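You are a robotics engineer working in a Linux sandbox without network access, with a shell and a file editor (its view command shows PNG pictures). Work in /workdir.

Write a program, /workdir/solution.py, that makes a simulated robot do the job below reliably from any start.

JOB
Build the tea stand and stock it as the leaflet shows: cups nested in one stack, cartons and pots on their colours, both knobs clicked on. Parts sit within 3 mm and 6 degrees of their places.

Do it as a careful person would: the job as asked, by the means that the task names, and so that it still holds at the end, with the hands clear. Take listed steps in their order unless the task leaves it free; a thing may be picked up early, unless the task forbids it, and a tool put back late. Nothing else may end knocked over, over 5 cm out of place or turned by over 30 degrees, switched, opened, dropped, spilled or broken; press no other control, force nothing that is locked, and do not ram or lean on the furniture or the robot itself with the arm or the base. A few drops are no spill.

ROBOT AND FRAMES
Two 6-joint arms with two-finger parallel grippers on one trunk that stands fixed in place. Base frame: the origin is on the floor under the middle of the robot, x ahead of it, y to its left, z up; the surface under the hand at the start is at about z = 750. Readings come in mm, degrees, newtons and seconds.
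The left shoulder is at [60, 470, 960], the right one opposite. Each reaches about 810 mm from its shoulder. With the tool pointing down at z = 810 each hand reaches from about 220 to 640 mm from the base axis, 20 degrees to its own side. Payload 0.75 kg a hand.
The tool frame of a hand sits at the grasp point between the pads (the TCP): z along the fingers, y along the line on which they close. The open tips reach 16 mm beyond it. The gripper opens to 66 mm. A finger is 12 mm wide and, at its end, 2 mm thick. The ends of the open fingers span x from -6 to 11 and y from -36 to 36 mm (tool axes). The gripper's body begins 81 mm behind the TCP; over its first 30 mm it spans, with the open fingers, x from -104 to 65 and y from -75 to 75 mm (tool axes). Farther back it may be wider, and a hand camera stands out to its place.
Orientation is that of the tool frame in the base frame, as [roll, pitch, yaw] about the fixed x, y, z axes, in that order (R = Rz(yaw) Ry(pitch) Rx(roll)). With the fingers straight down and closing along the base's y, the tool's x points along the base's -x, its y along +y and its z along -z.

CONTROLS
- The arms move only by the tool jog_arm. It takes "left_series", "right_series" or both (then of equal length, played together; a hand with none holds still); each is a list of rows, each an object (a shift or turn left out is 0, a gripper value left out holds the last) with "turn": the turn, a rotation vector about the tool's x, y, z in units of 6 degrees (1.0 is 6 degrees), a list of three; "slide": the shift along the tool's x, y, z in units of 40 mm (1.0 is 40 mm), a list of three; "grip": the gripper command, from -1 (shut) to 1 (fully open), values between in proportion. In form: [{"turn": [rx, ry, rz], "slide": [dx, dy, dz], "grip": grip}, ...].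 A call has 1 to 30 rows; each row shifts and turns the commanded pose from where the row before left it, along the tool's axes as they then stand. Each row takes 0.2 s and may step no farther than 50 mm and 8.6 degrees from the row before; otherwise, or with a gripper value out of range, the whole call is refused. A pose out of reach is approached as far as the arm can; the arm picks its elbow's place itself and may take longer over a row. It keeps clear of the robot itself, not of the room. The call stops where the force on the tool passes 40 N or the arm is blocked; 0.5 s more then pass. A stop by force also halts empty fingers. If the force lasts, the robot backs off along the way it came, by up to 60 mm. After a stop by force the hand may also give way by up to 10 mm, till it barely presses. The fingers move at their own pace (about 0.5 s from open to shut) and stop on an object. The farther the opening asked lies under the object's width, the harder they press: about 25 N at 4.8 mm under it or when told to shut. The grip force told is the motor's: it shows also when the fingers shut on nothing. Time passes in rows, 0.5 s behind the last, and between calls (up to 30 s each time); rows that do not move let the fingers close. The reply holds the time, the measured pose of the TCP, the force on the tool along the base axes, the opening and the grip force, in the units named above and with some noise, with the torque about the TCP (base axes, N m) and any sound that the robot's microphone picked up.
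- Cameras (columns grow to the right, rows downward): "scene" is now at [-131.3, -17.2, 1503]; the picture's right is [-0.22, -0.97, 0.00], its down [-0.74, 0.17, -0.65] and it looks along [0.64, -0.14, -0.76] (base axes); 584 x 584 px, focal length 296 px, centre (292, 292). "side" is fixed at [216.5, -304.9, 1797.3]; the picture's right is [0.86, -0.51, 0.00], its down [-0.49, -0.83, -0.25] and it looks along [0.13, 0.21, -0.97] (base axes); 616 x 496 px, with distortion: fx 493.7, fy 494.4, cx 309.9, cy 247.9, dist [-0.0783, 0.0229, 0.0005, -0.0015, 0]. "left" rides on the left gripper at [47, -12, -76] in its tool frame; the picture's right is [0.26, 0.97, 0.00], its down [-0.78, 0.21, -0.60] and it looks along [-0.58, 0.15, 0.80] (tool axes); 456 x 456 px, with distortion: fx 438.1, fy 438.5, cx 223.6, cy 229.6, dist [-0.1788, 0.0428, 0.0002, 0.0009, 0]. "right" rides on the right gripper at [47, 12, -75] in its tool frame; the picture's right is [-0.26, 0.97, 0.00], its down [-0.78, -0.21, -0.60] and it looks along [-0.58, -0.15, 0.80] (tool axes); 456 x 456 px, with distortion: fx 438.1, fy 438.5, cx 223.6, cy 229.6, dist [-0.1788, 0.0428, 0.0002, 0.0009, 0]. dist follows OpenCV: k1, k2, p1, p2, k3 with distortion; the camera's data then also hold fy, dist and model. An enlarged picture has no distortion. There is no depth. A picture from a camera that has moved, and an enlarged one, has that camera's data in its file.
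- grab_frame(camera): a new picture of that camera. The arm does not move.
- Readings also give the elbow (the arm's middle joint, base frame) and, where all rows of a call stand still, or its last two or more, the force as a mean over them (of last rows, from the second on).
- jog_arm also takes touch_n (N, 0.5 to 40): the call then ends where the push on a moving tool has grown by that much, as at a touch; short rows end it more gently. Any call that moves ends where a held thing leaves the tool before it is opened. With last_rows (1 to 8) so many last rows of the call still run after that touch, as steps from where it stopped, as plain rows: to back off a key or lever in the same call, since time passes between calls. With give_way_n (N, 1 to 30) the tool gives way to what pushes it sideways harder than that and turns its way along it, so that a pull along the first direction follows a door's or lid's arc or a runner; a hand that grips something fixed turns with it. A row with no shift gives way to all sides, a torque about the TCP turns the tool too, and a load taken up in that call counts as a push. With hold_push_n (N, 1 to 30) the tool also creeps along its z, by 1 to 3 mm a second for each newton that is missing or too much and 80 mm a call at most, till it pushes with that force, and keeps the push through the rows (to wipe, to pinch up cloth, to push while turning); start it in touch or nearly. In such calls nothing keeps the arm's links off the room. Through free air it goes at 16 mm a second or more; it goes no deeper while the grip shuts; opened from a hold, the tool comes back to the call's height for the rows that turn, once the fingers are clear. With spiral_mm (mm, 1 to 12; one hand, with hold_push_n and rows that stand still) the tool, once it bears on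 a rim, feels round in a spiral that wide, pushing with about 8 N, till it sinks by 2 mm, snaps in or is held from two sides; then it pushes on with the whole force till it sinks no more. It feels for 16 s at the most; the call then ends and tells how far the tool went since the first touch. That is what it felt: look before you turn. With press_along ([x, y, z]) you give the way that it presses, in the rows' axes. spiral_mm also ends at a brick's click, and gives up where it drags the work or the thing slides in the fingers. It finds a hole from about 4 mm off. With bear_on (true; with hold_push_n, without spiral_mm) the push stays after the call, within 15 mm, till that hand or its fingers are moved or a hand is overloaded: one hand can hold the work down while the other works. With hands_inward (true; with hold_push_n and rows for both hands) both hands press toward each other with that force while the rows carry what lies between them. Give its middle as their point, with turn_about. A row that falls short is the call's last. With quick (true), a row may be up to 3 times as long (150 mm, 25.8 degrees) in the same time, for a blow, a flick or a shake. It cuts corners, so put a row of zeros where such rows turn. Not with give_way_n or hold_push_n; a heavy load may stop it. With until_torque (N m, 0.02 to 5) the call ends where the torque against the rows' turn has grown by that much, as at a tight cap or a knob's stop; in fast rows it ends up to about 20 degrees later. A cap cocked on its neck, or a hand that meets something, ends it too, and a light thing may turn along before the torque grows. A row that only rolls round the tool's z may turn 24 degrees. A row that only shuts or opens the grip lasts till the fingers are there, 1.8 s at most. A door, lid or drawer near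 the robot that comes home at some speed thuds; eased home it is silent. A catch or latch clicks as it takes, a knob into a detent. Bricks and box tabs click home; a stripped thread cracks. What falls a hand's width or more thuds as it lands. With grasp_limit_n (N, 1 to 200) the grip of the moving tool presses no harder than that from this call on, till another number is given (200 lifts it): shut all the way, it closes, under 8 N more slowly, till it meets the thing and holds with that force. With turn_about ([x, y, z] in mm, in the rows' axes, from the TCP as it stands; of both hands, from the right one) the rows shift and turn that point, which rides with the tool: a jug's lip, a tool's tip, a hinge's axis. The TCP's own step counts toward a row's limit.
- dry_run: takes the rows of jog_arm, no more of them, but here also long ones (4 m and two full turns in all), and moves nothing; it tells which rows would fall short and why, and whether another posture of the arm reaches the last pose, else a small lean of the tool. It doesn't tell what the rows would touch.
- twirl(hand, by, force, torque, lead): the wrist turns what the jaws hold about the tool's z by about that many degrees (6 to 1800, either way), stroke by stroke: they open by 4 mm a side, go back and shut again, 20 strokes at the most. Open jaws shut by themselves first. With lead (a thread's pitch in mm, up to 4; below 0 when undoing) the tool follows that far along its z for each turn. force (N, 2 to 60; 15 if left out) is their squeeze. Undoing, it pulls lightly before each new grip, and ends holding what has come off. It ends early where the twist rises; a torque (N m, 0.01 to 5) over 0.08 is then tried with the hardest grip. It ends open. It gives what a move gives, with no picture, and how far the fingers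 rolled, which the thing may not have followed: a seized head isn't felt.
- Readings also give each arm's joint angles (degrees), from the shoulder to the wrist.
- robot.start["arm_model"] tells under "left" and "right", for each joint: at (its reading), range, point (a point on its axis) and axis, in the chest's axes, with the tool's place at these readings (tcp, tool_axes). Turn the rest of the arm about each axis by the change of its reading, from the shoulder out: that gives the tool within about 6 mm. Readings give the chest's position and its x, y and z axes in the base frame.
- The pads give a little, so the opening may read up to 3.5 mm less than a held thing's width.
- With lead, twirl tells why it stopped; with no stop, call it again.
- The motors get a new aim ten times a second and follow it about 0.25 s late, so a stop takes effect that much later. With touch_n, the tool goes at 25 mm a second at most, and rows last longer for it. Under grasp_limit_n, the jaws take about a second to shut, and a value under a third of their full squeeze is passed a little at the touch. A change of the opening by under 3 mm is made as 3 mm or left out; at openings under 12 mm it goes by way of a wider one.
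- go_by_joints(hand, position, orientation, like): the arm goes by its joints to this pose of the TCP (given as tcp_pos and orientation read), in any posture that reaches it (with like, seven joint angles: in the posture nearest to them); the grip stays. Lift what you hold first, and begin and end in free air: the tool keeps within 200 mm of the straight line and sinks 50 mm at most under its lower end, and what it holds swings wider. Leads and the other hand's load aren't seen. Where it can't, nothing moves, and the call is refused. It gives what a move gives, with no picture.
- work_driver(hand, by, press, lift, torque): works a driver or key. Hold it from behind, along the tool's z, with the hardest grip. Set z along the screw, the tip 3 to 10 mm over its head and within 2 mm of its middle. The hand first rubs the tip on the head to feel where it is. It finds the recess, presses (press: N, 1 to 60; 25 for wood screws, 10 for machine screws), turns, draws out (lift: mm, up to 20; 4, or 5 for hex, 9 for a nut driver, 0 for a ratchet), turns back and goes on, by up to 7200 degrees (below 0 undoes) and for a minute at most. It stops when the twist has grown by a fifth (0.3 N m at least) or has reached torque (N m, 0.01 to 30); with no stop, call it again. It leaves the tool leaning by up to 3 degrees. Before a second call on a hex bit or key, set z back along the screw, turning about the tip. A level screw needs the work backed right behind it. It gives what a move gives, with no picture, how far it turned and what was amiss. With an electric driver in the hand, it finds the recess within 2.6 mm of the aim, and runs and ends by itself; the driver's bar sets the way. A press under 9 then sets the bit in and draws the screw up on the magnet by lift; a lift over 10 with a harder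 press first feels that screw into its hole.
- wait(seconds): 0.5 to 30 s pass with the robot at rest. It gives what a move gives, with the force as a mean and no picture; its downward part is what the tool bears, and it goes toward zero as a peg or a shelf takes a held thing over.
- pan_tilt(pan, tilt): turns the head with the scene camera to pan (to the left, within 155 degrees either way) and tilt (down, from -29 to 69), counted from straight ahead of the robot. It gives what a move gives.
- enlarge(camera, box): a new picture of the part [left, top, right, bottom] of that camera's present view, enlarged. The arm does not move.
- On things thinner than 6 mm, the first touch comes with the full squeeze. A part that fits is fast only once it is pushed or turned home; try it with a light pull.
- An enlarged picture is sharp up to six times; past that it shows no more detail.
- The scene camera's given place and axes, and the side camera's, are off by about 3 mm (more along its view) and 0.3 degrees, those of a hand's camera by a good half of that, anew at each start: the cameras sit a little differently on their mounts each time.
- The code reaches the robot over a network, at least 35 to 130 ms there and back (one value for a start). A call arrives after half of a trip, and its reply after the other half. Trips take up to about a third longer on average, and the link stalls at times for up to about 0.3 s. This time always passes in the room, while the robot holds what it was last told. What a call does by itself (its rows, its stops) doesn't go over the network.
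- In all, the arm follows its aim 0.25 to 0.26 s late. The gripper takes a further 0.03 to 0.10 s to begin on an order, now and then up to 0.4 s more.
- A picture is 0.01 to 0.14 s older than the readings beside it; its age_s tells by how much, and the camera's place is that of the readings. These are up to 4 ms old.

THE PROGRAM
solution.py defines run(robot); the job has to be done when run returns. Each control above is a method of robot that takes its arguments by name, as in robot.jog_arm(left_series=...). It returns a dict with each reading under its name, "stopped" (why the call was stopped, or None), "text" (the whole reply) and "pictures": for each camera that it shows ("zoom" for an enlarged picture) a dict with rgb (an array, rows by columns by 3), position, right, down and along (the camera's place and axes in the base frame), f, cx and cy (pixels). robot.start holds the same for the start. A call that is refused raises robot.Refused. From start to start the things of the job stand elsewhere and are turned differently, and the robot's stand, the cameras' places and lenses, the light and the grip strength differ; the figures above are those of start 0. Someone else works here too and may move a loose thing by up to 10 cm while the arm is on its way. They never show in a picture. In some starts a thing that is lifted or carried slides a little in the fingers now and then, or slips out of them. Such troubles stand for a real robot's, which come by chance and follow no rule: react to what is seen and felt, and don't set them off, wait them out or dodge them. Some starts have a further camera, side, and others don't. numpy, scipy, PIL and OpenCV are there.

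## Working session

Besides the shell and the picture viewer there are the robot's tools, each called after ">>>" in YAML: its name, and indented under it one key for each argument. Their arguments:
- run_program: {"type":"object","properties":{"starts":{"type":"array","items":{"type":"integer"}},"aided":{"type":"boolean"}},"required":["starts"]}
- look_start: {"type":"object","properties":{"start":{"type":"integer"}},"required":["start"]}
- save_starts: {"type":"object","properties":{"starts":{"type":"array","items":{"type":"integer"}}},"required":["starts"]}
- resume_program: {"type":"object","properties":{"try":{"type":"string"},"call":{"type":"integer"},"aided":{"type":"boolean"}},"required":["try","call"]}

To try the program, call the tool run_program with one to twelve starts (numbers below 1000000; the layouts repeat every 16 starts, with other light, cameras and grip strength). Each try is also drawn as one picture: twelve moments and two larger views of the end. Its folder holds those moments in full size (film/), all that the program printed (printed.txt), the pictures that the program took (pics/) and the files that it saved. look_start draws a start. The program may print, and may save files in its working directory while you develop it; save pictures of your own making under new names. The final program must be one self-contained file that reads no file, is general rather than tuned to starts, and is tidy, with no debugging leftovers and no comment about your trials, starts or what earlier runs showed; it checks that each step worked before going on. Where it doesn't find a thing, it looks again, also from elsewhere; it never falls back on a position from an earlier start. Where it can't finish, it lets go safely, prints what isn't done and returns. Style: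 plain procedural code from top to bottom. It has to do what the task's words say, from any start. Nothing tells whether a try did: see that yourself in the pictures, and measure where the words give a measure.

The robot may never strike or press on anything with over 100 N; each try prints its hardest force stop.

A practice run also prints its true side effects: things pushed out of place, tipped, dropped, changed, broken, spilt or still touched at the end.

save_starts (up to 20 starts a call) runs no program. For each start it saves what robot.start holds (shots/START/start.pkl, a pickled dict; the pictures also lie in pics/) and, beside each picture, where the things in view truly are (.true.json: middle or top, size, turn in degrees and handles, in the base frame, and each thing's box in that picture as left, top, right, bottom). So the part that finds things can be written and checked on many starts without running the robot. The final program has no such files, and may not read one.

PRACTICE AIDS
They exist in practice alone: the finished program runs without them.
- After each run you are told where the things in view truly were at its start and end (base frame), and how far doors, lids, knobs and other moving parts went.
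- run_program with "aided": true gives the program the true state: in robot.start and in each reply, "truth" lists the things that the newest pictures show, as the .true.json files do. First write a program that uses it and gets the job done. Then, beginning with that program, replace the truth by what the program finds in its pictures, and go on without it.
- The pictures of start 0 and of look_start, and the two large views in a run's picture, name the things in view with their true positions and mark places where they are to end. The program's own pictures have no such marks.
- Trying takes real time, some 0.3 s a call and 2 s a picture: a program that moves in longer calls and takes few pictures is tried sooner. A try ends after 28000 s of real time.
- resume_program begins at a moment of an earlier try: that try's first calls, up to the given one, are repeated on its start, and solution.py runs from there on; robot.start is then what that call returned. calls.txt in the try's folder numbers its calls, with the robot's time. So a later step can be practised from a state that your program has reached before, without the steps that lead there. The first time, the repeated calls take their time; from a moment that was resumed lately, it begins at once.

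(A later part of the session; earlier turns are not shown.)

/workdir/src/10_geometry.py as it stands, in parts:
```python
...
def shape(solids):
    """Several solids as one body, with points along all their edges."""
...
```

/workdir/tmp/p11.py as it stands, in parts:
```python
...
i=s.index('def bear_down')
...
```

>>> run_program:
  starts: [66,70,71,78,72,76,64,67,68,69,75,65]

```text
start 66: the program ran to its end; ended at 1725 s after 1574 calls; force stops 0; side effects: none; picture: runs/049_start66/film.png
truly, at the start (base frame, mm): stand base middle [481.0, -142.0, 768.0], turned -90.0 degrees; long wall middle [388.0, -142.0, 783.0], turned -90.0 degrees; long wall middle [335.0, -142.0, 783.0], turned -90.0 degrees; short divider middle [533.0, -347.0, 788.0], turned -90.0 degrees; short divider middle [533.0, -387.0, 788.0], turned -90.0 degrees; tall end panel middle [534.0, -427.0, 833.0], turned -90.0 degrees; tall end panel middle [534.0, -467.0, 833.0], turned -90.0 degrees; top rail middle [584.0, -141.0, 776.0], turned -90.0 degrees; small tea cup middle [319.0, 178.0, 786.0], turned 171.0 degrees; small tea cup middle [450.0, 200.0, 786.0], turned 152.0 degrees; small tea cup middle [542.0, 196.0, 786.0], turned 6.0 degrees; small tea cup middle [345.0, 80.0, 786.0], turned -90.0 degrees; small tea cup middle [440.0, 80.0, 786.0], turned -90.0 degrees; tea carton middle [336.0, -462.0, 794.0], turned 58.0 degrees; tea carton middle [350.0, -526.0, 789.0], turned -91.0 degrees; tea carton middle [411.0, -347.0, 794.0], turned -90.0 degrees
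truly, at the end (base frame, mm): stand base middle [481.0, -142.0, 768.0], turned -90.0 degrees; long wall middle [439.0, -141.0, 801.0], turned -90.0 degrees; long wall middle [523.0, -141.0, 801.0], turned -90.0 degrees; short divider middle [481.0, -97.0, 814.0], turned -90.0 degrees; short divider middle [481.0, -187.0, 814.0], turned -90.0 degrees; tall end panel middle [481.0, -6.0, 860.0], turned -90.0 degrees; tall end panel middle [481.0, -276.0, 860.0], turned -90.0 degrees; top rail middle [481.0, -140.0, 921.0], turned -90.0 degrees; small tea cup middle [482.0, -52.0, 817.0], turned 36.0 degrees; small tea cup middle [482.0, -52.0, 830.0], turned 18.0 degrees; small tea cup middle [482.0, -52.0, 857.0], turned -54.0 degrees; small tea cup middle [482.0, -52.0, 804.0], turned -144.0 degrees; small tea cup middle [482.0, -52.0, 843.0], turned -54.0 degrees; tea carton middle [481.0, -115.0, 812.0], turned 90.0 degrees; tea carton middle [481.0, -142.0, 812.0], turned 90.0 degrees; tea carton middle [482.0, -169.0, 812.0], turned 90.0 degrees
In doubt: the cup 1 is not seen exactly in its place.

start 70: the program ran to its end; ended at 1785 s after 1654 calls; force stops 0; side effects: none; picture: runs/049_start70/film.png
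truly, at the start (base frame, mm): stand base middle [479.0, -45.0, 768.0], turned -91.0 degrees; long wall middle [386.0, -44.0, 783.0], turned -91.0 degrees; long wall middle [333.0, -44.0, 783.0], turned -91.0 degrees; short divider middle [528.0, -251.0, 788.0], turned -91.0 degrees; short divider middle [528.0, -291.0, 788.0], turned -91.0 degrees; tall end panel middle [528.0, -331.0, 833.0], turned -91.0 degrees; tall end panel middle [527.0, -371.0, 833.0], turned -91.0 degrees; top rail middle [582.0, -46.0, 776.0], turned -91.0 degrees; small tea cup middle [352.0, 271.0, 786.0], turned -91.0 degrees; small tea cup middle [452.0, 270.0, 786.0], turned -91.0 degrees; small tea cup middle [552.0, 269.0, 786.0], turned -91.0 degrees; small tea cup middle [346.0, 178.0, 786.0], turned -91.0 degrees; small tea cup middle [441.0, 177.0, 786.0], turned -91.0 degrees; tea carton middle [304.0, -60.0, 794.0], turned 178.0 degrees; tea carton middle [405.0, -370.0, 794.0], turned -91.0 degrees; tea carton middle [423.0, -247.0, 794.0], turned 83.0 degrees
truly, at the end (base frame, mm): stand base middle [479.0, -45.0, 768.0], turned -91.0 degrees; long wall middle [521.0, -45.0, 801.0], turned -91.0 degrees; long wall middle [437.0, -45.0, 801.0], turned -91.0 degrees; short divider middle [480.0, 0.0, 814.0], turned -91.0 degrees; short divider middle [479.0, -90.0, 814.0], turned -91.0 degrees; tall end panel middle [481.0, 90.0, 860.0], turned 89.0 degrees; tall end panel middle [477.0, -180.0, 859.0], turned -91.0 degrees; top rail middle [480.0, -45.0, 921.0], turned 89.0 degrees; small tea cup middle [481.0, 44.0, 843.0], turned -38.0 degrees; small tea cup middle [481.0, 44.0, 804.0], turned -74.0 degrees; small tea cup middle [481.0, 44.0, 857.0], turned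 -110.0 degrees; small tea cup middle [481.0, 44.0, 817.0], turned -146.0 degrees; small tea cup middle [481.0, 44.0, 830.0], turned -164.0 degrees; tea carton middle [480.0, -18.0, 812.0], turned 89.0 degrees; tea carton middle [480.0, -45.0, 812.0], turned 89.0 degrees; tea carton middle [478.0, -73.0, 812.0], turned 89.0 degrees
In doubt: the near wall is not seen exactly in its place.

start 71: the program ran to its end; ended at 1646 s after 1618 calls; force stops 0; side effects: none; picture: runs/049_start71/film.png
truly, at the start (base frame, mm): stand base middle [484.0, -40.0, 768.0], turned -90.0 degrees; long wall middle [391.0, -40.0, 783.0], turned -90.0 degrees; long wall middle [338.0, -40.0, 783.0], turned -90.0 degrees; short divider middle [535.0, -245.0, 788.0], turned -90.0 degrees; short divider middle [535.0, -285.0, 788.0], turned -90.0 degrees; tall end panel middle [535.0, -325.0, 833.0], turned -90.0 degrees; tall end panel middle [535.0, -365.0, 833.0], turned -90.0 degrees; top rail middle [587.0, -40.0, 776.0], turned -90.0 degrees; small tea cup middle [376.0, 288.0, 786.0], turned 56.0 degrees; small tea cup middle [475.0, 276.0, 786.0], turned 80.0 degrees; small tea cup middle [571.0, 280.0, 786.0], turned 129.0 degrees; small tea cup middle [323.0, 154.0, 786.0], turned 1.0 degrees; small tea cup middle [443.0, 182.0, 786.0], turned -90.0 degrees; tea carton middle [413.0, -305.0, 794.0], turned -90.0 degrees; tea carton middle [413.0, -365.0, 794.0], turned -90.0 degrees; tea carton middle [413.0, -245.0, 794.0], turned -90.0 degrees
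truly, at the end (base frame, mm): stand base middle [484.0, -40.0, 768.0], turned -90.0 degrees; long wall middle [442.0, -40.0, 801.0], turned -90.0 degrees; long wall middle [526.0, -39.0, 801.0], turned -90.0 degrees; short divider middle [484.0, 6.0, 814.0], turned -90.0 degrees; short divider middle [484.0, -84.0, 814.0], turned -90.0 degrees; tall end panel middle [484.0, 96.0, 859.0], turned 90.0 degrees; tall end panel middle [484.0, -174.0, 859.0], turned -90.0 degrees; top rail middle [483.0, -39.0, 921.0], turned -90.0 degrees; small tea cup middle [485.0, 50.0, 843.0], turned 107.0 degrees; small tea cup middle [485.0, 50.0, 817.0], turned 107.0 degrees; small tea cup middle [485.0, 50.0, 804.0], turned 143.0 degrees; small tea cup middle [485.0, 50.0, 830.0], turned 53.0 degrees; small tea cup middle [485.0, 50.0, 857.0], turned -128.0 degrees; tea carton middle [485.0, -12.0, 812.0], turned -90.0 degrees; tea carton middle [483.0, -40.0, 812.0], turned 90.0 degrees; tea carton middle [484.0, -66.0, 812.0], turned 90.0 degrees
In doubt: the cup 1 is not seen exactly in its place.

start 78: the program ran to its end; ended at 1691 s after 1654 calls; force stops 0; side effects: none; picture: runs/049_start78/film.png
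truly, at the start (base frame, mm): stand base middle [465.0, -92.0, 768.0], turned -91.0 degrees; long wall middle [372.0, -90.0, 783.0], turned -91.0 degrees; long wall middle [319.0, -89.0, 783.0], turned -91.0 degrees; short divider middle [513.0, -297.0, 788.0], turned -91.0 degrees; short divider middle [512.0, -337.0, 788.0], turned -91.0 degrees; tall end panel middle [511.0, -377.0, 833.0], turned -91.0 degrees; tall end panel middle [511.0, -417.0, 833.0], turned -91.0 degrees; top rail middle [568.0, -93.0, 776.0], turned -91.0 degrees; small tea cup middle [338.0, 225.0, 786.0], turned -91.0 degrees; small tea cup middle [438.0, 224.0, 786.0], turned -91.0 degrees; small tea cup middle [538.0, 222.0, 786.0], turned -91.0 degrees; small tea cup middle [332.0, 132.0, 786.0], turned -91.0 degrees; small tea cup middle [427.0, 131.0, 786.0], turned -91.0 degrees; tea carton middle [390.0, -355.0, 794.0], turned -91.0 degrees; tea carton middle [414.0, -423.0, 794.0], turned -168.0 degrees; tea carton middle [391.0, -295.0, 794.0], turned -91.0 degrees
truly, at the end (base frame, mm): stand base middle [464.0, -92.0, 768.0], turned -91.0 degrees; long wall middle [422.0, -90.0, 801.0], turned -91.0 degrees; long wall middle [506.0, -92.0, 801.0], turned -91.0 degrees; short divider middle [465.0, -46.0, 814.0], turned -91.0 degrees; short divider middle [463.0, -136.0, 814.0], turned -91.0 degrees; tall end panel middle [466.0, 44.0, 859.0], turned -91.0 degrees; tall end panel middle [461.0, -226.0, 859.0], turned -91.0 degrees; top rail middle [463.0, -91.0, 921.0], turned -91.0 degrees; small tea cup middle [467.0, -2.0, 844.0], turned 33.0 degrees; small tea cup middle [467.0, -2.0, 817.0], turned -92.0 degrees; small tea cup middle [467.0, -2.0, 804.0],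 turned -74.0 degrees; small tea cup middle [467.0, -2.0, 830.0], turned 141.0 degrees; small tea cup middle [467.0, -2.0, 857.0], turned 16.0 degrees; tea carton middle [464.0, -64.0, 812.0], turned -91.0 degrees; tea carton middle [464.0, -92.0, 812.0], turned -91.0 degrees; tea carton middle [464.0, -118.0, 812.0], turned 89.0 degrees
In doubt: the cup 4 is not seen exactly in its place.
In doubt: the cup 2 is not seen exactly in its place.

start 72: the program ran to its end; ended at 1905 s after 1723 calls; force stops 0; side effects: none; picture: runs/049_start72/film.png
truly, at the start (base frame, mm): stand base middle [463.0, 42.0, 768.0], turned -90.0 degrees; long wall middle [370.0, 42.0, 783.0], turned -90.0 degrees; long wall middle [317.0, 42.0, 783.0], turned -90.0 degrees; short divider middle [513.0, -164.0, 788.0], turned -90.0 degrees; short divider middle [513.0, -204.0, 788.0], turned -90.0 degrees; tall end panel middle [513.0, -244.0, 833.0], turned -90.0 degrees; tall end panel middle [513.0, -284.0, 833.0], turned -90.0 degrees; top rail middle [566.0, 41.0, 776.0], turned -90.0 degrees; small tea cup middle [356.0, 384.0, 786.0], turned -61.0 degrees; small tea cup middle [453.0, 343.0, 786.0], turned 81.0 degrees; small tea cup middle [552.0, 335.0, 786.0], turned -87.0 degrees; small tea cup middle [328.0, 264.0, 786.0], turned -90.0 degrees; small tea cup middle [423.0, 264.0, 786.0], turned -90.0 degrees; tea carton middle [391.0, -223.0, 794.0], turned -90.0 degrees; tea carton middle [388.0, -305.0, 794.0], turned -108.0 degrees; tea carton middle [363.0, -153.0, 794.0], turned -167.0 degrees
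truly, at the end (base frame, mm): stand base middle [463.0, 42.0, 768.0], turned -90.0 degrees; long wall middle [421.0, 42.0, 801.0], turned -90.0 degrees; long wall middle [505.0, 42.0, 801.0], turned -90.0 degrees; short divider middle [463.0, 87.0, 814.0], turned 90.0 degrees; short divider middle [463.0, -3.0, 814.0], turned -90.0 degrees; tall end panel middle [464.0, 177.0, 859.0], turned 90.0 degrees; tall end panel middle [462.0, -93.0, 859.0], turned -90.0 degrees; top rail middle [370.0, 534.0, 755.0], turned -149.0 degrees; small tea cup middle [465.0, 133.0, 857.0], turned -92.0 degrees; small tea cup middle [465.0, 133.0, 817.0], turned 34.0 degrees; small tea cup middle [465.0, 133.0, 804.0], turned -92.0 degrees; small tea cup middle [465.0, 133.0, 843.0], turned -110.0 degrees; small tea cup middle [465.0, 133.0, 830.0], turned -110.0 degrees; tea carton middle [463.0, 70.0, 812.0], turned -90.0 degrees; tea carton middle [464.0, 43.0, 812.0], turned -90.0 degrees; tea carton middle [464.0, 16.0, 812.0], turned 90.0 degrees
In doubt: the cup 5 is not seen exactly in its place.
Not done: the place of the rail at [  0.   0. 161.] on the base is not filled.
Not done: the place of the knob at [135.   0. 171.] on the base is not filled.
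Not done: the place of the knob at [-135.    0.  171.] on the base is not filled.

start 76: the program ran to its end; ended at 2078 s after 1940 calls; force stops 0; side effects: none; picture: runs/049_start76/film.png
truly, at the start (base frame, mm): stand base middle [533.0, -56.0, 768.0], turned 91.0 degrees; long wall middle [441.0, -40.0, 783.0], turned -90.0 degrees; long wall middle [388.0, -40.0, 783.0], turned -90.0 degrees; short divider middle [585.0, -245.0, 788.0], turned -90.0 degrees; short divider middle [585.0, -285.0, 788.0], turned -90.0 degrees; tall end panel middle [585.0, -325.0, 833.0], turned -90.0 degrees; tall end panel middle [585.0, -365.0, 833.0], turned -90.0 degrees; top rail middle [637.0, -40.0, 776.0], turned -90.0 degrees; small tea cup middle [383.0, 273.0, 786.0], turned 52.0 degrees; small tea cup middle [519.0, 282.0, 786.0], turned -166.0 degrees; small tea cup middle [618.0, 263.0, 786.0], turned -81.0 degrees; small tea cup middle [389.0, 174.0, 786.0], turned 5.0 degrees; small tea cup middle [481.0, 162.0, 786.0], turned 16.0 degrees; tea carton middle [326.0, -68.0, 789.0], turned -5.0 degrees; tea carton middle [469.0, -301.0, 794.0], turned -118.0 degrees; tea carton middle [463.0, -245.0, 794.0], turned -90.0 degrees
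truly, at the end (base frame, mm): stand base middle [533.0, -56.0, 768.0], turned 91.0 degrees; long wall middle [491.0, -56.0, 801.0], turned -89.0 degrees; long wall middle [575.0, -55.0, 801.0], turned -89.0 degrees; short divider middle [532.0, -11.0, 814.0], turned -89.0 degrees; short divider middle [533.0, -101.0, 814.0], turned -89.0 degrees; tall end panel middle [530.0, 80.0, 860.0], turned 91.0 degrees; tall end panel middle [535.0, -190.0, 860.0], turned -89.0 degrees; top rail middle [533.0, -55.0, 921.0], turned -89.0 degrees; small tea cup middle [535.0, -145.0, 830.0], turned 37.0 degrees; small tea cup middle [535.0, -145.0, 843.0], turned -179.0 degrees; small tea cup middle [535.0, -145.0, 857.0], turned -89.0 degrees; small tea cup middle [535.0, -145.0, 804.0], turned -53.0 degrees; small tea cup middle [535.0, -145.0, 817.0], turned 1.0 degrees; tea carton middle [534.0, -83.0, 812.0], turned 91.0 degrees; tea carton middle [533.0, -55.0, 812.0], turned 91.0 degrees; tea carton middle [533.0, -28.0, 812.0], turned -89.0 degrees

start 64: the program ran to its end; ended at 1683 s after 1565 calls; force stops 0; side effects: none; picture: runs/049_start64/film.png
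truly, at the start (base frame, mm): stand base middle [467.0, -141.0, 768.0], turned -91.0 degrees; long wall middle [374.0, -139.0, 783.0], turned -91.0 degrees; long wall middle [321.0, -139.0, 783.0], turned -91.0 degrees; short divider middle [515.0, -347.0, 788.0], turned -91.0 degrees; short divider middle [514.0, -387.0, 788.0], turned -91.0 degrees; tall end panel middle [514.0, -427.0, 833.0], turned -91.0 degrees; tall end panel middle [513.0, -467.0, 833.0], turned -91.0 degrees; top rail middle [570.0, -142.0, 776.0], turned -91.0 degrees; small tea cup middle [321.0, 199.0, 786.0], turned -145.0 degrees; small tea cup middle [441.0, 175.0, 786.0], turned -91.0 degrees; small tea cup middle [548.0, 196.0, 786.0], turned 22.0 degrees; small tea cup middle [355.0, 57.0, 786.0], turned 1.0 degrees; small tea cup middle [429.0, 82.0, 786.0], turned -91.0 degrees; tea carton middle [392.0, -405.0, 794.0], turned -91.0 degrees; tea carton middle [391.0, -465.0, 794.0], turned -91.0 degrees; tea carton middle [410.0, -345.0, 794.0], turned 149.0 degrees
truly, at the end (base frame, mm): stand base middle [466.0, -141.0, 768.0], turned -91.0 degrees; long wall middle [424.0, -140.0, 801.0], turned -91.0 degrees; long wall middle [508.0, -142.0, 801.0], turned -91.0 degrees; short divider middle [467.0, -96.0, 814.0], turned 89.0 degrees; short divider middle [465.0, -186.0, 814.0], turned -91.0 degrees; tall end panel middle [469.0, -6.0, 859.0], turned -91.0 degrees; tall end panel middle [463.0, -276.0, 859.0], turned -91.0 degrees; top rail middle [466.0, -140.0, 921.0], turned 89.0 degrees; small tea cup middle [469.0, -52.0, 830.0], turned 72.0 degrees; small tea cup middle [469.0, -52.0, 857.0], turned 162.0 degrees; small tea cup middle [469.0, -52.0, 804.0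], turned 36.0 degrees; small tea cup middle [469.0, -52.0, 817.0], turned -18.0 degrees; small tea cup middle [469.0, -52.0, 843.0], turned -54.0 degrees; tea carton middle [467.0, -114.0, 812.0], turned 89.0 degrees; tea carton middle [467.0, -141.0, 812.0], turned -91.0 degrees; tea carton middle [465.0, -168.0, 812.0], turned -91.0 degrees

start 67: the program ran to its end; ended at 1662 s after 1706 calls; force stops 0; side effects: none; picture: runs/049_start67/film.png
truly, at the start (base frame, mm): stand base middle [471.0, 13.0, 768.0], turned -89.0 degrees; long wall middle [378.0, 13.0, 783.0], turned -89.0 degrees; long wall middle [325.0, 12.0, 783.0], turned -89.0 degrees; short divider middle [524.0, -191.0, 788.0], turned -89.0 degrees; short divider middle [524.0, -231.0, 788.0], turned -89.0 degrees; tall end panel middle [524.0, -271.0, 833.0], turned -89.0 degrees; tall end panel middle [525.0, -311.0, 833.0], turned -89.0 degrees; top rail middle [574.0, 14.0, 776.0], turned -89.0 degrees; small tea cup middle [337.0, 327.0, 786.0], turned -89.0 degrees; small tea cup middle [437.0, 328.0, 786.0], turned -89.0 degrees; small tea cup middle [539.0, 340.0, 786.0], turned 78.0 degrees; small tea cup middle [333.0, 234.0, 786.0], turned -89.0 degrees; small tea cup middle [428.0, 235.0, 786.0], turned -89.0 degrees; tea carton middle [420.0, -241.0, 794.0], turned 98.0 degrees; tea carton middle [417.0, -323.0, 794.0], turned 116.0 degrees; tea carton middle [402.0, -192.0, 794.0], turned -89.0 degrees
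truly, at the end (base frame, mm): stand base middle [471.0, 14.0, 768.0], turned -89.0 degrees; long wall middle [428.0, 13.0, 801.0], turned -89.0 degrees; long wall middle [512.0, 14.0, 801.0], turned -89.0 degrees; short divider middle [470.0, 59.0, 814.0], turned -89.0 degrees; short divider middle [471.0, -31.0, 814.0], turned -89.0 degrees; tall end panel middle [469.0, 149.0, 859.0], turned 91.0 degrees; tall end panel middle [472.0, -122.0, 859.0], turned -89.0 degrees; top rail middle [471.0, 13.0, 921.0], turned 91.0 degrees; small tea cup middle [469.0, 105.0, 843.0], turned -91.0 degrees; small tea cup middle [469.0, 105.0, 817.0], turned -127.0 degrees; small tea cup middle [469.0, 105.0, 804.0], turned 71.0 degrees; small tea cup middle [469.0, 105.0, 857.0], turned -91.0 degrees; small tea cup middle [469.0, 105.0, 830.0], turned -109.0 degrees; tea carton middle [471.0, 41.0, 812.0], turned -90.0 degrees; tea carton middle [471.0, 14.0, 812.0], turned -90.0 degrees; tea carton middle [472.0, -13.0, 812.0], turned -89.0 degrees
In doubt: the cup 1 is not seen exactly in its place.

start 68: the program ran to its end; ended at 1749 s after 1774 calls; force stops 0; side effects: none; picture: runs/049_start68/film.png
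truly, at the start (base frame, mm): stand base middle [534.0, 10.0, 768.0], turned -90.0 degrees; long wall middle [441.0, 10.0, 783.0], turned -90.0 degrees; long wall middle [388.0, 10.0, 783.0], turned -90.0 degrees; short divider middle [585.0, -195.0, 788.0], turned -90.0 degrees; short divider middle [585.0, -235.0, 788.0], turned -90.0 degrees; tall end panel middle [585.0, -275.0, 833.0], turned -90.0 degrees; tall end panel middle [585.0, -315.0, 833.0], turned -90.0 degrees; top rail middle [637.0, 10.0, 776.0], turned -90.0 degrees; small tea cup middle [403.0, 325.0, 786.0], turned -90.0 degrees; small tea cup middle [503.0, 325.0, 786.0], turned -90.0 degrees; small tea cup middle [632.0, 348.0, 786.0], turned -171.0 degrees; small tea cup middle [412.0, 218.0, 786.0], turned 105.0 degrees; small tea cup middle [493.0, 232.0, 786.0], turned -90.0 degrees; tea carton middle [463.0, -255.0, 794.0], turned -90.0 degrees; tea carton middle [479.0, -322.0, 794.0], turned 141.0 degrees; tea carton middle [482.0, -192.0, 794.0], turned 135.0 degrees
truly, at the end (base frame, mm): stand base middle [533.0, 10.0, 768.0], turned -90.0 degrees; long wall middle [491.0, 10.0, 801.0], turned -90.0 degrees; long wall middle [575.0, 10.0, 801.0], turned -90.0 degrees; short divider middle [533.0, 55.0, 814.0], turned 90.0 degrees; short divider middle [533.0, -35.0, 814.0], turned -90.0 degrees; tall end panel middle [533.0, 145.0, 860.0], turned 90.0 degrees; tall end panel middle [533.0, -125.0, 859.0], turned -90.0 degrees; top rail middle [534.0, 10.0, 921.0], turned -90.0 degrees; small tea cup middle [534.0, 100.0, 817.0], turned -162.0 degrees; small tea cup middle [534.0, 100.0, 857.0], turned -72.0 degrees; small tea cup middle [534.0, 100.0, 804.0], turned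 180.0 degrees; small tea cup middle [534.0, 100.0, 830.0], turned 162.0 degrees; small tea cup middle [534.0, 100.0, 843.0], turned 180.0 degrees; tea carton middle [534.0, 36.0, 812.0], turned 90.0 degrees; tea carton middle [534.0, 10.0, 812.0], turned -91.0 degrees; tea carton middle [534.0, -17.0, 812.0], turned -90.0 degrees

start 69: the program ran to its end; ended at 1678 s after 1697 calls; force stops 0; side effects: none; picture: runs/049_start69/film.png
truly, at the start (base frame, mm): stand base middle [516.0, -138.0, 768.0], turned -91.0 degrees; long wall middle [423.0, -135.0, 783.0], turned -91.0 degrees; long wall middle [370.0, -134.0, 783.0], turned -91.0 degrees; short divider middle [562.0, -344.0, 788.0], turned -91.0 degrees; short divider middle [561.0, -384.0, 788.0], turned -91.0 degrees; tall end panel middle [560.0, -424.0, 833.0], turned -91.0 degrees; tall end panel middle [559.0, -464.0, 833.0], turned -91.0 degrees; top rail middle [619.0, -140.0, 776.0], turned -91.0 degrees; small tea cup middle [412.0, 204.0, 786.0], turned 165.0 degrees; small tea cup middle [493.0, 178.0, 786.0], turned -91.0 degrees; small tea cup middle [607.0, 189.0, 786.0], turned 53.0 degrees; small tea cup middle [363.0, 84.0, 786.0], turned 170.0 degrees; small tea cup middle [470.0, 79.0, 786.0], turned 51.0 degrees; tea carton middle [438.0, -401.0, 794.0], turned -91.0 degrees; tea carton middle [437.0, -461.0, 794.0], turned -91.0 degrees; tea carton middle [440.0, -341.0, 794.0], turned -91.0 degrees
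truly, at the end (base frame, mm): stand base middle [515.0, -138.0, 768.0], turned -91.0 degrees; long wall middle [473.0, -136.0, 801.0], turned -91.0 degrees; long wall middle [557.0, -138.0, 801.0], turned -91.0 degrees; short divider middle [516.0, -93.0, 814.0], turned -91.0 degrees; short divider middle [514.0, -183.0, 814.0], turned -91.0 degrees; tall end panel middle [518.0, -2.0, 859.0], turned -92.0 degrees; tall end panel middle [511.0, -273.0, 860.0], turned -92.0 degrees; top rail middle [514.0, -137.0, 921.0], turned -91.0 degrees; small tea cup middle [518.0, -49.0, 830.0], turned 34.0 degrees; small tea cup middle [518.0, -49.0, 843.0], turned -20.0 degrees; small tea cup middle [518.0, -49.0, 857.0], turned 70.0 degrees; small tea cup middle [518.0, -49.0, 804.0], turned 142.0 degrees; small tea cup middle [518.0, -49.0, 817.0], turned 34.0 degrees; tea carton middle [515.0, -111.0, 812.0], turned 89.0 degrees; tea carton middle [515.0, -137.0, 812.0], turned -92.0 degrees; tea carton middle [514.0, -165.0, 812.0], turned 88.0 degrees
In doubt: the cup 3 is not seen exactly in its place.

start 75: the program ran to its end; ended at 1999 s after 1847 calls; force stops 0; side effects: none; picture: runs/049_start75/film.png
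truly, at the start (base frame, mm): stand base middle [484.0, 60.0, 768.0], turned -90.0 degrees; long wall middle [391.0, 60.0, 783.0], turned -90.0 degrees; long wall middle [338.0, 60.0, 783.0], turned -90.0 degrees; short divider middle [535.0, -145.0, 788.0], turned -90.0 degrees; short divider middle [535.0, -185.0, 788.0], turned -90.0 degrees; tall end panel middle [535.0, -225.0, 833.0], turned -90.0 degrees; tall end panel middle [535.0, -265.0, 833.0], turned -90.0 degrees; top rail middle [587.0, 60.0, 776.0], turned -90.0 degrees; small tea cup middle [353.0, 375.0, 786.0], turned -90.0 degrees; small tea cup middle [445.0, 401.0, 786.0], turned -87.0 degrees; small tea cup middle [565.0, 354.0, 786.0], turned 74.0 degrees; small tea cup middle [348.0, 282.0, 786.0], turned -90.0 degrees; small tea cup middle [443.0, 282.0, 786.0], turned -90.0 degrees; tea carton middle [413.0, -205.0, 794.0], turned -90.0 degrees; tea carton middle [413.0, -265.0, 794.0], turned -90.0 degrees; tea carton middle [413.0, -145.0, 794.0], turned -90.0 degrees
truly, at the end (base frame, mm): stand base middle [483.0, 59.0, 768.0], turned -90.0 degrees; long wall middle [441.0, 59.0, 801.0], turned -90.0 degrees; long wall middle [525.0, 59.0, 801.0], turned -90.0 degrees; short divider middle [483.0, 104.0, 814.0], turned 90.0 degrees; short divider middle [483.0, 14.0, 814.0], turned -90.0 degrees; tall end panel middle [483.0, 194.0, 859.0], turned 90.0 degrees; tall end panel middle [483.0, -76.0, 859.0], turned -90.0 degrees; top rail middle [482.0, 59.0, 921.0], turned -90.0 degrees; small tea cup middle [482.0, 149.0, 843.0], turned -126.0 degrees; small tea cup middle [482.0, 149.0, 817.0], turned -126.0 degrees; small tea cup middle [482.0, 149.0, 804.0], turned 72.0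 degrees; small tea cup middle [482.0, 149.0, 857.0], turned -108.0 degrees; small tea cup middle [482.0, 149.0, 830.0], turned -126.0 degrees; tea carton middle [483.0, 87.0, 812.0], turned -90.0 degrees; tea carton middle [483.0, 60.0, 812.0], turned -90.0 degrees; tea carton middle [484.0, 33.0, 812.0], turned -90.0 degrees
In doubt: the cup 1 is not seen exactly in its place.

start 65: the program ran to its end; ended at 1905 s after 1861 calls; force stops 0; side effects: none; picture: runs/049_start65/film.png
truly, at the start (base frame, mm): stand base middle [566.0, -49.0, 768.0], turned -89.0 degrees; long wall middle [473.0, -50.0, 783.0], turned -89.0 degrees; long wall middle [420.0, -50.0, 783.0], turned -89.0 degrees; short divider middle [620.0, -253.0, 788.0], turned -89.0 degrees; short divider middle [620.0, -293.0, 788.0], turned -89.0 degrees; tall end panel middle [621.0, -333.0, 833.0], turned -89.0 degrees; tall end panel middle [621.0, -373.0, 833.0], turned -89.0 degrees; top rail middle [669.0, -48.0, 776.0], turned -89.0 degrees; small tea cup middle [432.0, 265.0, 786.0], turned -89.0 degrees; small tea cup middle [534.0, 293.0, 786.0], turned -93.0 degrees; small tea cup middle [653.0, 290.0, 786.0], turned 34.0 degrees; small tea cup middle [428.0, 172.0, 786.0], turned -89.0 degrees; small tea cup middle [523.0, 173.0, 786.0], turned -89.0 degrees; tea carton middle [513.0, -316.0, 794.0], turned -26.0 degrees; tea carton middle [499.0, -375.0, 794.0], turned -89.0 degrees; tea carton middle [498.0, -255.0, 794.0], turned -89.0 degrees
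truly, at the end (base frame, mm): stand base middle [564.0, -50.0, 768.0], turned -89.0 degrees; long wall middle [522.0, -51.0, 801.0], turned -89.0 degrees; long wall middle [606.0, -50.0, 801.0], turned -89.0 degrees; short divider middle [563.0, -5.0, 814.0], turned -89.0 degrees; short divider middle [565.0, -95.0, 814.0], turned -89.0 degrees; tall end panel middle [562.0, 85.0, 860.0], turned 91.0 degrees; tall end panel middle [567.0, -186.0, 859.0], turned -89.0 degrees; top rail middle [564.0, -50.0, 921.0], turned -89.0 degrees; small tea cup middle [563.0, 40.0, 843.0], turned 37.0 degrees; small tea cup middle [563.0, 40.0, 857.0], turned 163.0 degrees; small tea cup middle [563.0, 40.0, 830.0], turned 19.0 degrees; small tea cup middle [563.0, 40.0, 817.0], turned 55.0 degrees; small tea cup middle [563.0, 40.0, 804.0], turned -89.0 degrees; tea carton middle [564.0, -23.0, 812.0], turned 90.0 degrees; tea carton middle [564.0, -50.0, 812.0], turned 92.0 degrees; tea carton middle [566.0, -77.0, 812.0], turned 91.0 degrees
```

```bash
cd /workdir; . tmp/fn.sh; for k in 66 70 71 78 72 76 64 67 68 69 75 65; do echo -n "$k: "; grep FILL runs/049_start$k/log.txt | awk '{n=substr($1,2)+0; printf "%s:%d ", substr($6,1,3), n-p; p=n}'; echo; done; grep -nE 'PLAN rail|relay rail|PICK rail' runs/049_start72/log.txt | cut -c1-200
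```

```text
66: wal:165 wal:62 div:77 div:81 gre:71 red:81 yel:73 whi:108 bla:68 cup:70 cup:70 cup:62 cup:62 cup:62 pan:89 pan:85 rai:60 kno:130 kno:91 
70: wal:158 wal:65 div:83 div:82 gre:68 red:72 yel:74 whi:74 bla:78 cup:105 cup:59 cup:57 cup:61 cup:60 pan:157 pan:93 rai:61 kno:144 kno:95 
71: wal:164 wal:64 div:82 div:87 gre:69 red:76 yel:73 whi:75 bla:71 cup:74 cup:56 cup:58 cup:59 cup:59 pan:159 pan:90 rai:66 kno:142 kno:86 
78: wal:165 wal:64 div:94 div:93 gre:66 red:71 yel:71 whi:71 bla:156 cup:68 cup:62 cup:60 cup:59 cup:64 pan:92 pan:93 rai:68 kno:147 kno:83 
72: wal:165 wal:67 div:164 div:89 gre:73 red:75 yel:73 whi:74 bla:77 cup:71 cup:61 cup:64 cup:57 cup:56 pan:149 pan:101 rai:299 
76: wal:166 wal:62 div:76 div:87 yel:73 red:76 gre:76 bla:66 whi:137 cup:79 cup:118 cup:113 cup:117 cup:120 pan:176 pan:91 rai:61 kno:149 kno:89 
64: wal:174 wal:55 div:84 div:81 gre:76 red:70 yel:72 whi:73 bla:72 cup:72 cup:64 cup:63 cup:69 cup:67 pan:84 pan:91 rai:60 kno:133 kno:97 
67: wal:162 wal:66 div:156 div:92 gre:71 red:72 yel:70 whi:73 bla:68 cup:71 cup:66 cup:58 cup:58 cup:58 pan:157 pan:94 rai:122 kno:95 kno:90 
68: wal:170 wal:68 div:152 div:90 gre:132 red:79 yel:71 whi:72 bla:73 cup:77 cup:59 cup:68 cup:62 cup:63 pan:158 pan:98 rai:70 kno:141 kno:62 
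69: wal:164 wal:65 div:91 div:86 gre:73 red:125 yel:134 whi:72 bla:73 cup:75 cup:61 cup:66 cup:58 cup:65 pan:85 pan:84 rai:66 kno:151 kno:95 
75: wal:161 wal:63 div:150 div:82 gre:266 red:65 yel:76 whi:75 bla:71 cup:69 cup:63 cup:90 cup:54 cup:60 pan:160 pan:94 rai:71 kno:79 kno:90 
65: wal:170 wal:66 div:149 div:80 gre:129 red:158 yel:77 whi:72 bla:74 cup:73 cup:65 cup:57 cup:57 cup:61 pan:168 pan:97 rai:70 kno:139 kno:91 
40:[52 t86 c34]  relay rail left cost 6.8 at [40.  0. 10.] w24 along [-0.01 -0.61 -0.79] RELAY [-495.  -40.   -5.]
60:[79 t130 c40] PICK rail True 23.0
1344:[1417 t1432 c317] PLAN rail rail left cost 2.7 at [20.  0. 11.] w24 along [-0.22 -0.13 -0.97]
1353:[1429 t1454 c321] PICK rail False 41.7
1380:[1458 t1499 c336] PLAN rail None
1404:[1486 t1547 c350] PLAN rail rail left cost 1.5 at [ 0.  0. 10.] w24 along [-0.33 -0.19 -0.92]
1421:[1509 t1571 c356] PICK rail True 23.0
1476:[1561 t1668 c408] PLAN rail rail left cost 3.1 at [20.  0. 11.] w24 along [-0.22 -0.13 -0.97]
1487:[1576 t1685 c410] PICK rail False 42.0
1515:[1606 t1731 c423] PLAN rail rail left cost 3.1 at [ 0.  0. 10.] w24 along [-0.44 -0.26 -0.86]
1533:[1630 t1752 c429] PICK rail True 23.0
1563:[1662 t1816 c463] PLAN rail rail left cost 3.9 at [-20.   0.  10.] w24 along [-0.22 -0.14 -0.97]
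1576:[1679 t1837 c465] PICK rail False 42.0
1604:[1709 t1886 c478] PLAN rail rail left cost 3.1 at [-20.   0.  10.] w24 along [-0.21 -0.14 -0.97]
1608:[1715 t1896 c479] PICK rail False 42.0
```

```bash
cd /workdir; . tmp/fn.sh; show 049_start72 1417 1430 200; echo ...; brief 049_start72 1431 1720 190; grep -n . runs/049_start72/printed.txt | tail -5
```

```text
[1417] CHECKPOINT 16
[1417] PLAN rail rail left cost 2.7 at [20. 0. 11.] w24 along [-0.22 -0.13 -0.97]
[1419] r 3 d [0.6 -1.3 54.5] mv [-2.1 -1. 65.6] off [-1.5 -1.2 2.6] w 66.1 g 0.0 s 0.8 F [-11 -11 -6] 
[1420] r 30 d [-126. -252.4 42.7] mv [-128.2 -253.8 32. ] off [1.5 -0.6 -2.4] w 66.1 g 0.1 s -4.2 F [8 0 1] 
[1421] r 2 d [0.9 0.2 -30.1] mv [-1.8 0.6 -21.3] off [-0.8 -0. 6.4] w 66.1 g 0.0 s 4.5 F [1 0 3] 
[1422] look 161 r0.89 corr 0.1 
[1424] l 16 d [117.4 109.2 -227.8] mv [112.7 104.3 -233.9] off [-2.7 -3.5 -0.1] w 41.7 g 0.1 s 0.6 F [-9 -1 2] 
[1427] look 162 s0.00 r0.74 l0.61 corr 0.1 POOR [('rail', (0.39), 357), ('green carton', (0.49), 33)]
[1428] l 1 d [2.7 1.4 56.3] mv [1. -0.2 45.2] off [-4.4 -4.6 -11.3] w 41.7 g 0.1 s -10.6 F [0 0 -5] 
[1429] l 1 d [-0.2 0. 4.8] mv [-0.7 -0.4 5.3] off [-4.9 -4.9 -10.9] w 41.7 g 0.1 s -10.2 F [0 0 -6] 
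[1429] PICK rail False 41.7
[1429] CARRY False
...
[1431] look 163 s0.91 r0.88 corr 0.2 POOR [('black pot', (0.41), 17)]
[1434] look 164 l0.93 corr 0.3 POOR [('far wall', (0.47), 81)]
[1437] look 165 l0.91 corr 0.3 
[1440] look 166 l0.94 corr 0.3 
[1443] look 167 l0.87 corr 0.1 
[1446] look 168 r0.92 corr 0.1 
[1449] look 169 r0.93 corr 0.2 
[1452] look 170 r0.97 corr 0.2 
[1455] look 171 r0.91 corr 0.3 
[1458] look 172 s0.92 s0.93 s0.89 
[1458] SEARCH missing ['rail']
[1458] PLAN rail None
[1461] look 173 s0.91 l0.90 r0.87 corr 0.4 
[1463] look 174 l0.93 corr 0.2 
[1466] look 175 l0.93 corr 0.3 
[1469] look 176 l0.96 corr 0.2 
[1472] look 177 l0.89 corr 0.1 
[1474] look 178 r0.91 corr 0.2 
[1477] look 179 r0.93 corr 0.1 
[1480] look 180 r0.97 corr 0.0 
[1483] look 181 r0.90 corr 0.3 
[1486] look 182 s0.93 s0.93 s0.89 POOR [('black pot', (0.48), 42)]
[1486] SEARCH missing []
[1486] PLAN rail rail left cost 1.5 at [0. 0. 10.] w24 along [-0.33 -0.19 -0.92]
[1491] look 183 s0.81 r0.86 l0.99 corr 0.4 POOR [('rail', (0.5), 724)]
[1500] look 184 s0.76 r0.85 l0.96 corr 0.1 POOR [('rail', (0.41), 750)]
[1505] grasp off [-0.8 -0.2 -0.5] w 23.0
[1509] look 185 s0.71 r0.85 l0.99 corr 0.1 slip [-0.3 0.2 -0.1 -0.3 -0.3 -0. ] 0.55[88, 103, 74] at 
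[1509] PICK rail True 23.0
[1516] look 186 s0.88 r0.82 l0.96 corr 0.3 slip [0.3 -0.1 0.2 0.2 0. -0. ] 0.48[106, 38, 61] at [1.47 -3.16 50.83 0.07 -0.2 0.31] POOR [('rail', (0.48), 428), ('black pot', (0.45), 20)]
[1521] lower 31.0 True [1.14 2.19 29.72 0.14 -0.2 -0.01]
[1524] look 187 s0.89 r0.82 l0.94 corr 0.4 slip [-0.1 -0.2 0.7 0.1 0.1 0. ] 0.37[101, 51, 50] at [1.35 2.39 30.6 0.22 -0.14 0.04] POOR [('rail', (0.37), 547), ('black pot', (0.45), 20)]
[1529] lower 24.5 True [0.55 0.34 23.19 -0.75 0.03 -0.02]
[1533] lower 17.5 True [0.07 0.36 17.82 -0.96 0.22 -0.15]
[1539] lower -1.0 True [0.47 -0.4 -0.45 -1.55 0.47 0.18]
[1539] ENTER (0, 0) [0.47 -0.4 -0.45 -1.55 0.47 0.18]
[1543] look 188 s0.76 r0.76 l0.85 corr 0.3 SLIDE [1.9 0.4 -0.6 0.1 -3.5 -0.1] 0.19[35, 22, 12] at [2.76 1.49 -1.7 -1.13 -3.16 -0.05] POOR [('rail', (0.19), 356), ('black pot', (0.45), 20)]
[1543] look 189 s0.88 r0.86 l0.90 corr 0.3 slip [0.3 -0. 0.2 0.2 -0. -0. ] 0.24[114, 76, 68] at [4.77 1.2 0.2 -0.21 -9.63 -0.1 ] POOR [('rail', (0.24), 1093), ('black pot', (0.45), 20)]
[1543] look 190 s0.90 r0.90 l0.87 corr 0.3 slip [-0. -0. 0. 0. 0. 0.] 0.00[0, 0, 0] at [0.82 1.13 -1.06 -1.22 0.35 0.02] POOR [('black pot', (0.45), 20)]
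[1543] SEAT False
[1546] look 191 s0.75 r0.73 l0.78 corr 0.1 SLIDE [1.2 0.3 -0.5 0. -3.7 -0.4] 0.14[22, 15, 14] at [1.67 1.76 -1.38 -1.15 -3.38 -0.24] POOR [('rail', (0.14), 360), ('black pot', (0.48), 21)]
[1546] look 192 s0.87 r0.82 l0.86 corr 0.2 slip [0.9 0. -0.1 0.4 -0.1 0. ] 0.15[119, 77, 72] at [6.91 1.78 -0.07 0.55 -10.07 0.13] POOR [('rail', (0.15), 1780), ('black pot', (0.48), 21)]
[1546] look 193 s0.89 r0.86 l0.75 corr 0.1 slip [-0. 0. -0. -0. -0. -0.] 0.00[0, 0, 0] at [0.48 1.44 -0.89 -1.2 0.37 0.12] POOR [('black pot', (0.48), 21)]
[1546] SETBACK
[1555] release [454.77 151.02 -165. -0.64 -0.24 -59.44]
[1561] look 194 s0.82 r0.84 l0.99 corr 0.3 POOR [('rail', (0.4), 825)]
[1561] AFTER True [0.34 1.32 0.06 -0.35 0.14 -0.12]
[1561] CARRY False
[1561] PLAN rail rail left cost 3.1 at [20. 0. 11.] w24 along [-0.22 -0.13 -0.97]
[1566] look 195 s0.84 r0.84 l0.89 corr 0.2 POOR [('rail', (0.45), 830)]
[1575] look 196 s0.75 r0.86 l0.98 corr 0.2 POOR [('rail', (0.34), 941)]
[1576] PICK rail False 42.0
[1576] CARRY False
[1578] look 197 s0.92 r0.90 corr 0.2 POOR [('black pot', (0.44), 16)]
[1581] look 198 l0.92 corr 0.2 POOR [('far wall', (0.41), 96)]
[1584] look 199 l0.94 corr 0.4 
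[1587] look 200 l0.94 corr 0.3 
[1590] look 201 l0.89 corr 0.3 
[1593] look 202 r0.91 corr 0.1 
[1596] look 203 r0.93 corr 0.1 
[1599] look 204 r0.96 corr 0.1 
[1603] look 205 r0.90 corr 0.3 
[1606] look 206 s0.93 s0.93 s0.88 POOR [('black pot', (0.45), 42)]
[1606] SEARCH missing []
[1606] PLAN rail rail left cost 3.1 at [0. 0. 10.] w24 along [-0.44 -0.26 -0.86]
[1611] look 207 s0.82 r0.86 l0.99 corr 0.4 
[1621] look 208 s0.78 r0.86 l0.96 corr 0.2 
[1626] grasp off [-0.4 -0.1 -0.3] w 23.0
[1630] look 209 s0.76 r0.83 l0.99 corr 0.4 slip [0.2 0.2 0.1 -0.2 -0.3 -0.1] 0.59[97, 102, 69] at 
[1630] PICK rail True 23.0
[1636] look 210 s0.88 r0.82 l0.95 corr 0.5 slip [-0.1 -0. -0. 0.1 0.1 0. ] 0.28[103, 42, 56] at [1.02 -1.96 41.63 0.75 -0.67 0.2 ] POOR [('rail', (0.28), 722), ('black pot', (0.42), 19)]
[1636] look 211 s0.90 r0.92 l0.94 corr 0.6 slip [0. -0. 0. 0. -0. -0.] 0.00[0, 0, 0] at [1.09 -1.9 41.6 0.61 -0.82 0.14] POOR [('black pot', (0.42), 19)]
[1636] SEAT False
[1639] look 212 s0.88 r0.73 l0.64 corr 0.1 slip [-0. 0.1 -0.4 0.1 0.2 0. ] 0.42[104, 50, 58] at [1.1 -1.95 41.25 0.71 -0.64 0.21] POOR [('near wall', (0.38), 71), ('rail', (0.42), 504), ('bl
[1645] look 213 s0.70 r0.52 l1.00 corr 0.5 slip [-0.1 -0.1 -0.1 -0.1 0.8 -0.5] 0.42[88, 41, 76] at [2.84 -5.62 34.03 -0.99 0.33 -0.28] POOR [('rail', (0.42), 491)]
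[1653] lower -1.0 False [-0.3 1.14 0.25 0.22 -0.39 0.48]
[1653] ENTER (0, 0) [-0.3 1.14 0.25 0.22 -0.39 0.48]
[1657] look 214 s0.79 r0.84 l0.98 corr 0.1 slip [-0.2 0.1 -0.3 -0.2 -0.1 0.4] 0.51[85, 128, 67] at [-0.71 1.46 0.06 -0. -0.53 0.85] 
[1657] SEAT True
[1657] release [-0.71 1.46 0.06 -0. -0.53 0.85]
[1662] look 215 s0.78 r0.87 l0.99 corr 0.3 
[1662] AFTER True [0.5 1.44 0. -0.02 -0.49 0.81]
[1662] CARRY False
[1662] PLAN rail rail left cost 3.9 at [-20. 0. 10.] w24 along [-0.22 -0.14 -0.97]
[1669] look 216 s0.80 r0.86 l0.90 corr 0.6 
[1678] look 217 s0.77 r0.86 l0.95 corr 0.1 POOR [('rail', (0.31), 1004)]
[1679] PICK rail False 42.0
[1679] CARRY False
[1681] look 218 s0.91 r0.92 corr 0.1 POOR [('black pot', (0.44), 16)]
[1684] look 219 l0.93 corr 0.2 POOR [('far wall', (0.47), 84)]
[1687] look 220 l0.93 corr 0.4 
[1690] look 221 l0.95 corr 0.2 
[1693] look 222 l0.90 corr 0.2 
[1696] look 223 r0.91 corr 0.2 
[1699] look 224 r0.93 corr 0.1 
[1702] look 225 r0.97 corr 0.3 
[1706] look 226 r0.91 corr 0.1 
[1709] look 227 s0.94 s0.93 s0.89 POOR [('black pot', (0.48), 42)]
[1709] SEARCH missing []
[1709] PLAN rail rail left cost 3.1 at [-20. 0. 10.] w24 along [-0.21 -0.14 -0.97]
[1714] look 228 s0.78 r0.88 l0.92 corr 0.4 POOR [('rail', (0.33), 1110)]
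[1715] PICK rail False 42.0
[1715] CARRY False
[1715] FILL 16 rail False
[1716] CHECKPOINT 17
[1720] look 229 l0.91 corr 0.2 
1:In doubt: the cup 5 is not seen exactly in its place.
2:Not done: the place of the rail at [  0.   0. 161.] on the base is not filled.
3:Not done: the place of the knob at [135.   0. 171.] on the base is not filled.
4:Not done: the place of the knob at [-135.    0.  171.] on the base is not filled.
```

```bash
cd /workdir; . tmp/fn.sh; python - <<'EOF'
import cv2,numpy as np
a=[cv2.imread('/workdir/runs/049_start72/v%03d.jpg'%k) for k in (162,184,187)]
w=max(i.shape[1] for i in a)
cv2.imwrite('/workdir/tmp/a.jpg',np.vstack([cv2.copyMakeBorder(i,0,0,0,w-i.shape[1],0) for i in a]))
EOF
brief 049_start72 52 112 190
```

```text
[52] look 13 s0.97 s0.97 s0.92 
[52] SEARCH missing []
[52] relay rail left cost 6.8 at [40. 0. 10.] w24 along [-0.01 -0.61 -0.79] RELAY [-495. -40. -5.]
[58] look 14 s0.97 r0.97 l0.97 corr 0.8 
[69] look 15 s0.97 r0.98 l0.93 corr 0.4 
[74] grasp off [-0.2 0.5 -1.1] w 23.0
[79] look 16 s0.98 r0.97 l0.95 corr 0.4 slip [-0.1 -0. 0.1 -0.3 0.1 0.2] 1.00[189, 137, 75] at 
[79] PICK rail True 23.0
[85] look 17 s0.88 r0.80 l0.78 corr 0.6 slip [0.1 -0.3 -0.2 -0.1 -0.3 0.4] 0.36[156, 16, 40] at [-0.72 -4.14 30.32 -0.77 -0.41 1.13] POOR [('rail', (0.36), 588)]
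[85] look 18 s0.99 r0.99 l0.99 corr 0.6 slip [-0.5 -0. 0.2 -0.2 0. -0. ] 0.99[195, 123, 58] at [0.35 -3.07 25.15 -1.02 -4.73 0.24] 
[92] lower -1.0 True [1.88 -0.67 -0.55 0.02 0.21 0.11]
[92] ENTER (0, 0) [1.88 -0.67 -0.55 0.02 0.21 0.11]
[96] look 19 s0.97 r0.98 l1.00 corr 0.4 slip [-0.9 -0.2 0.8 0.1 -0. 0. ] 0.98[175, 109, 65] at [1.34 -0.67 0.38 0.15 0.22 0.09] 
[96] SEAT True
[96] release [1.34 -0.67 0.38 0.15 0.22 0.09]
[101] look 20 s0.94 r0.99 l0.96 corr 0.2 
[101] AFTER True [1.24 -0.64 -0.23 -0.47 -0.01 0.17]
[101] CARRY True
[102] CHECKPOINT 00
[102] PLAN wall near wall left cost 0.3 at [0. 0. 42.] w6 along [0. -0.38 -0.92]
[109] look 21 s0.95 r0.94 l0.97 corr 0.7 
```

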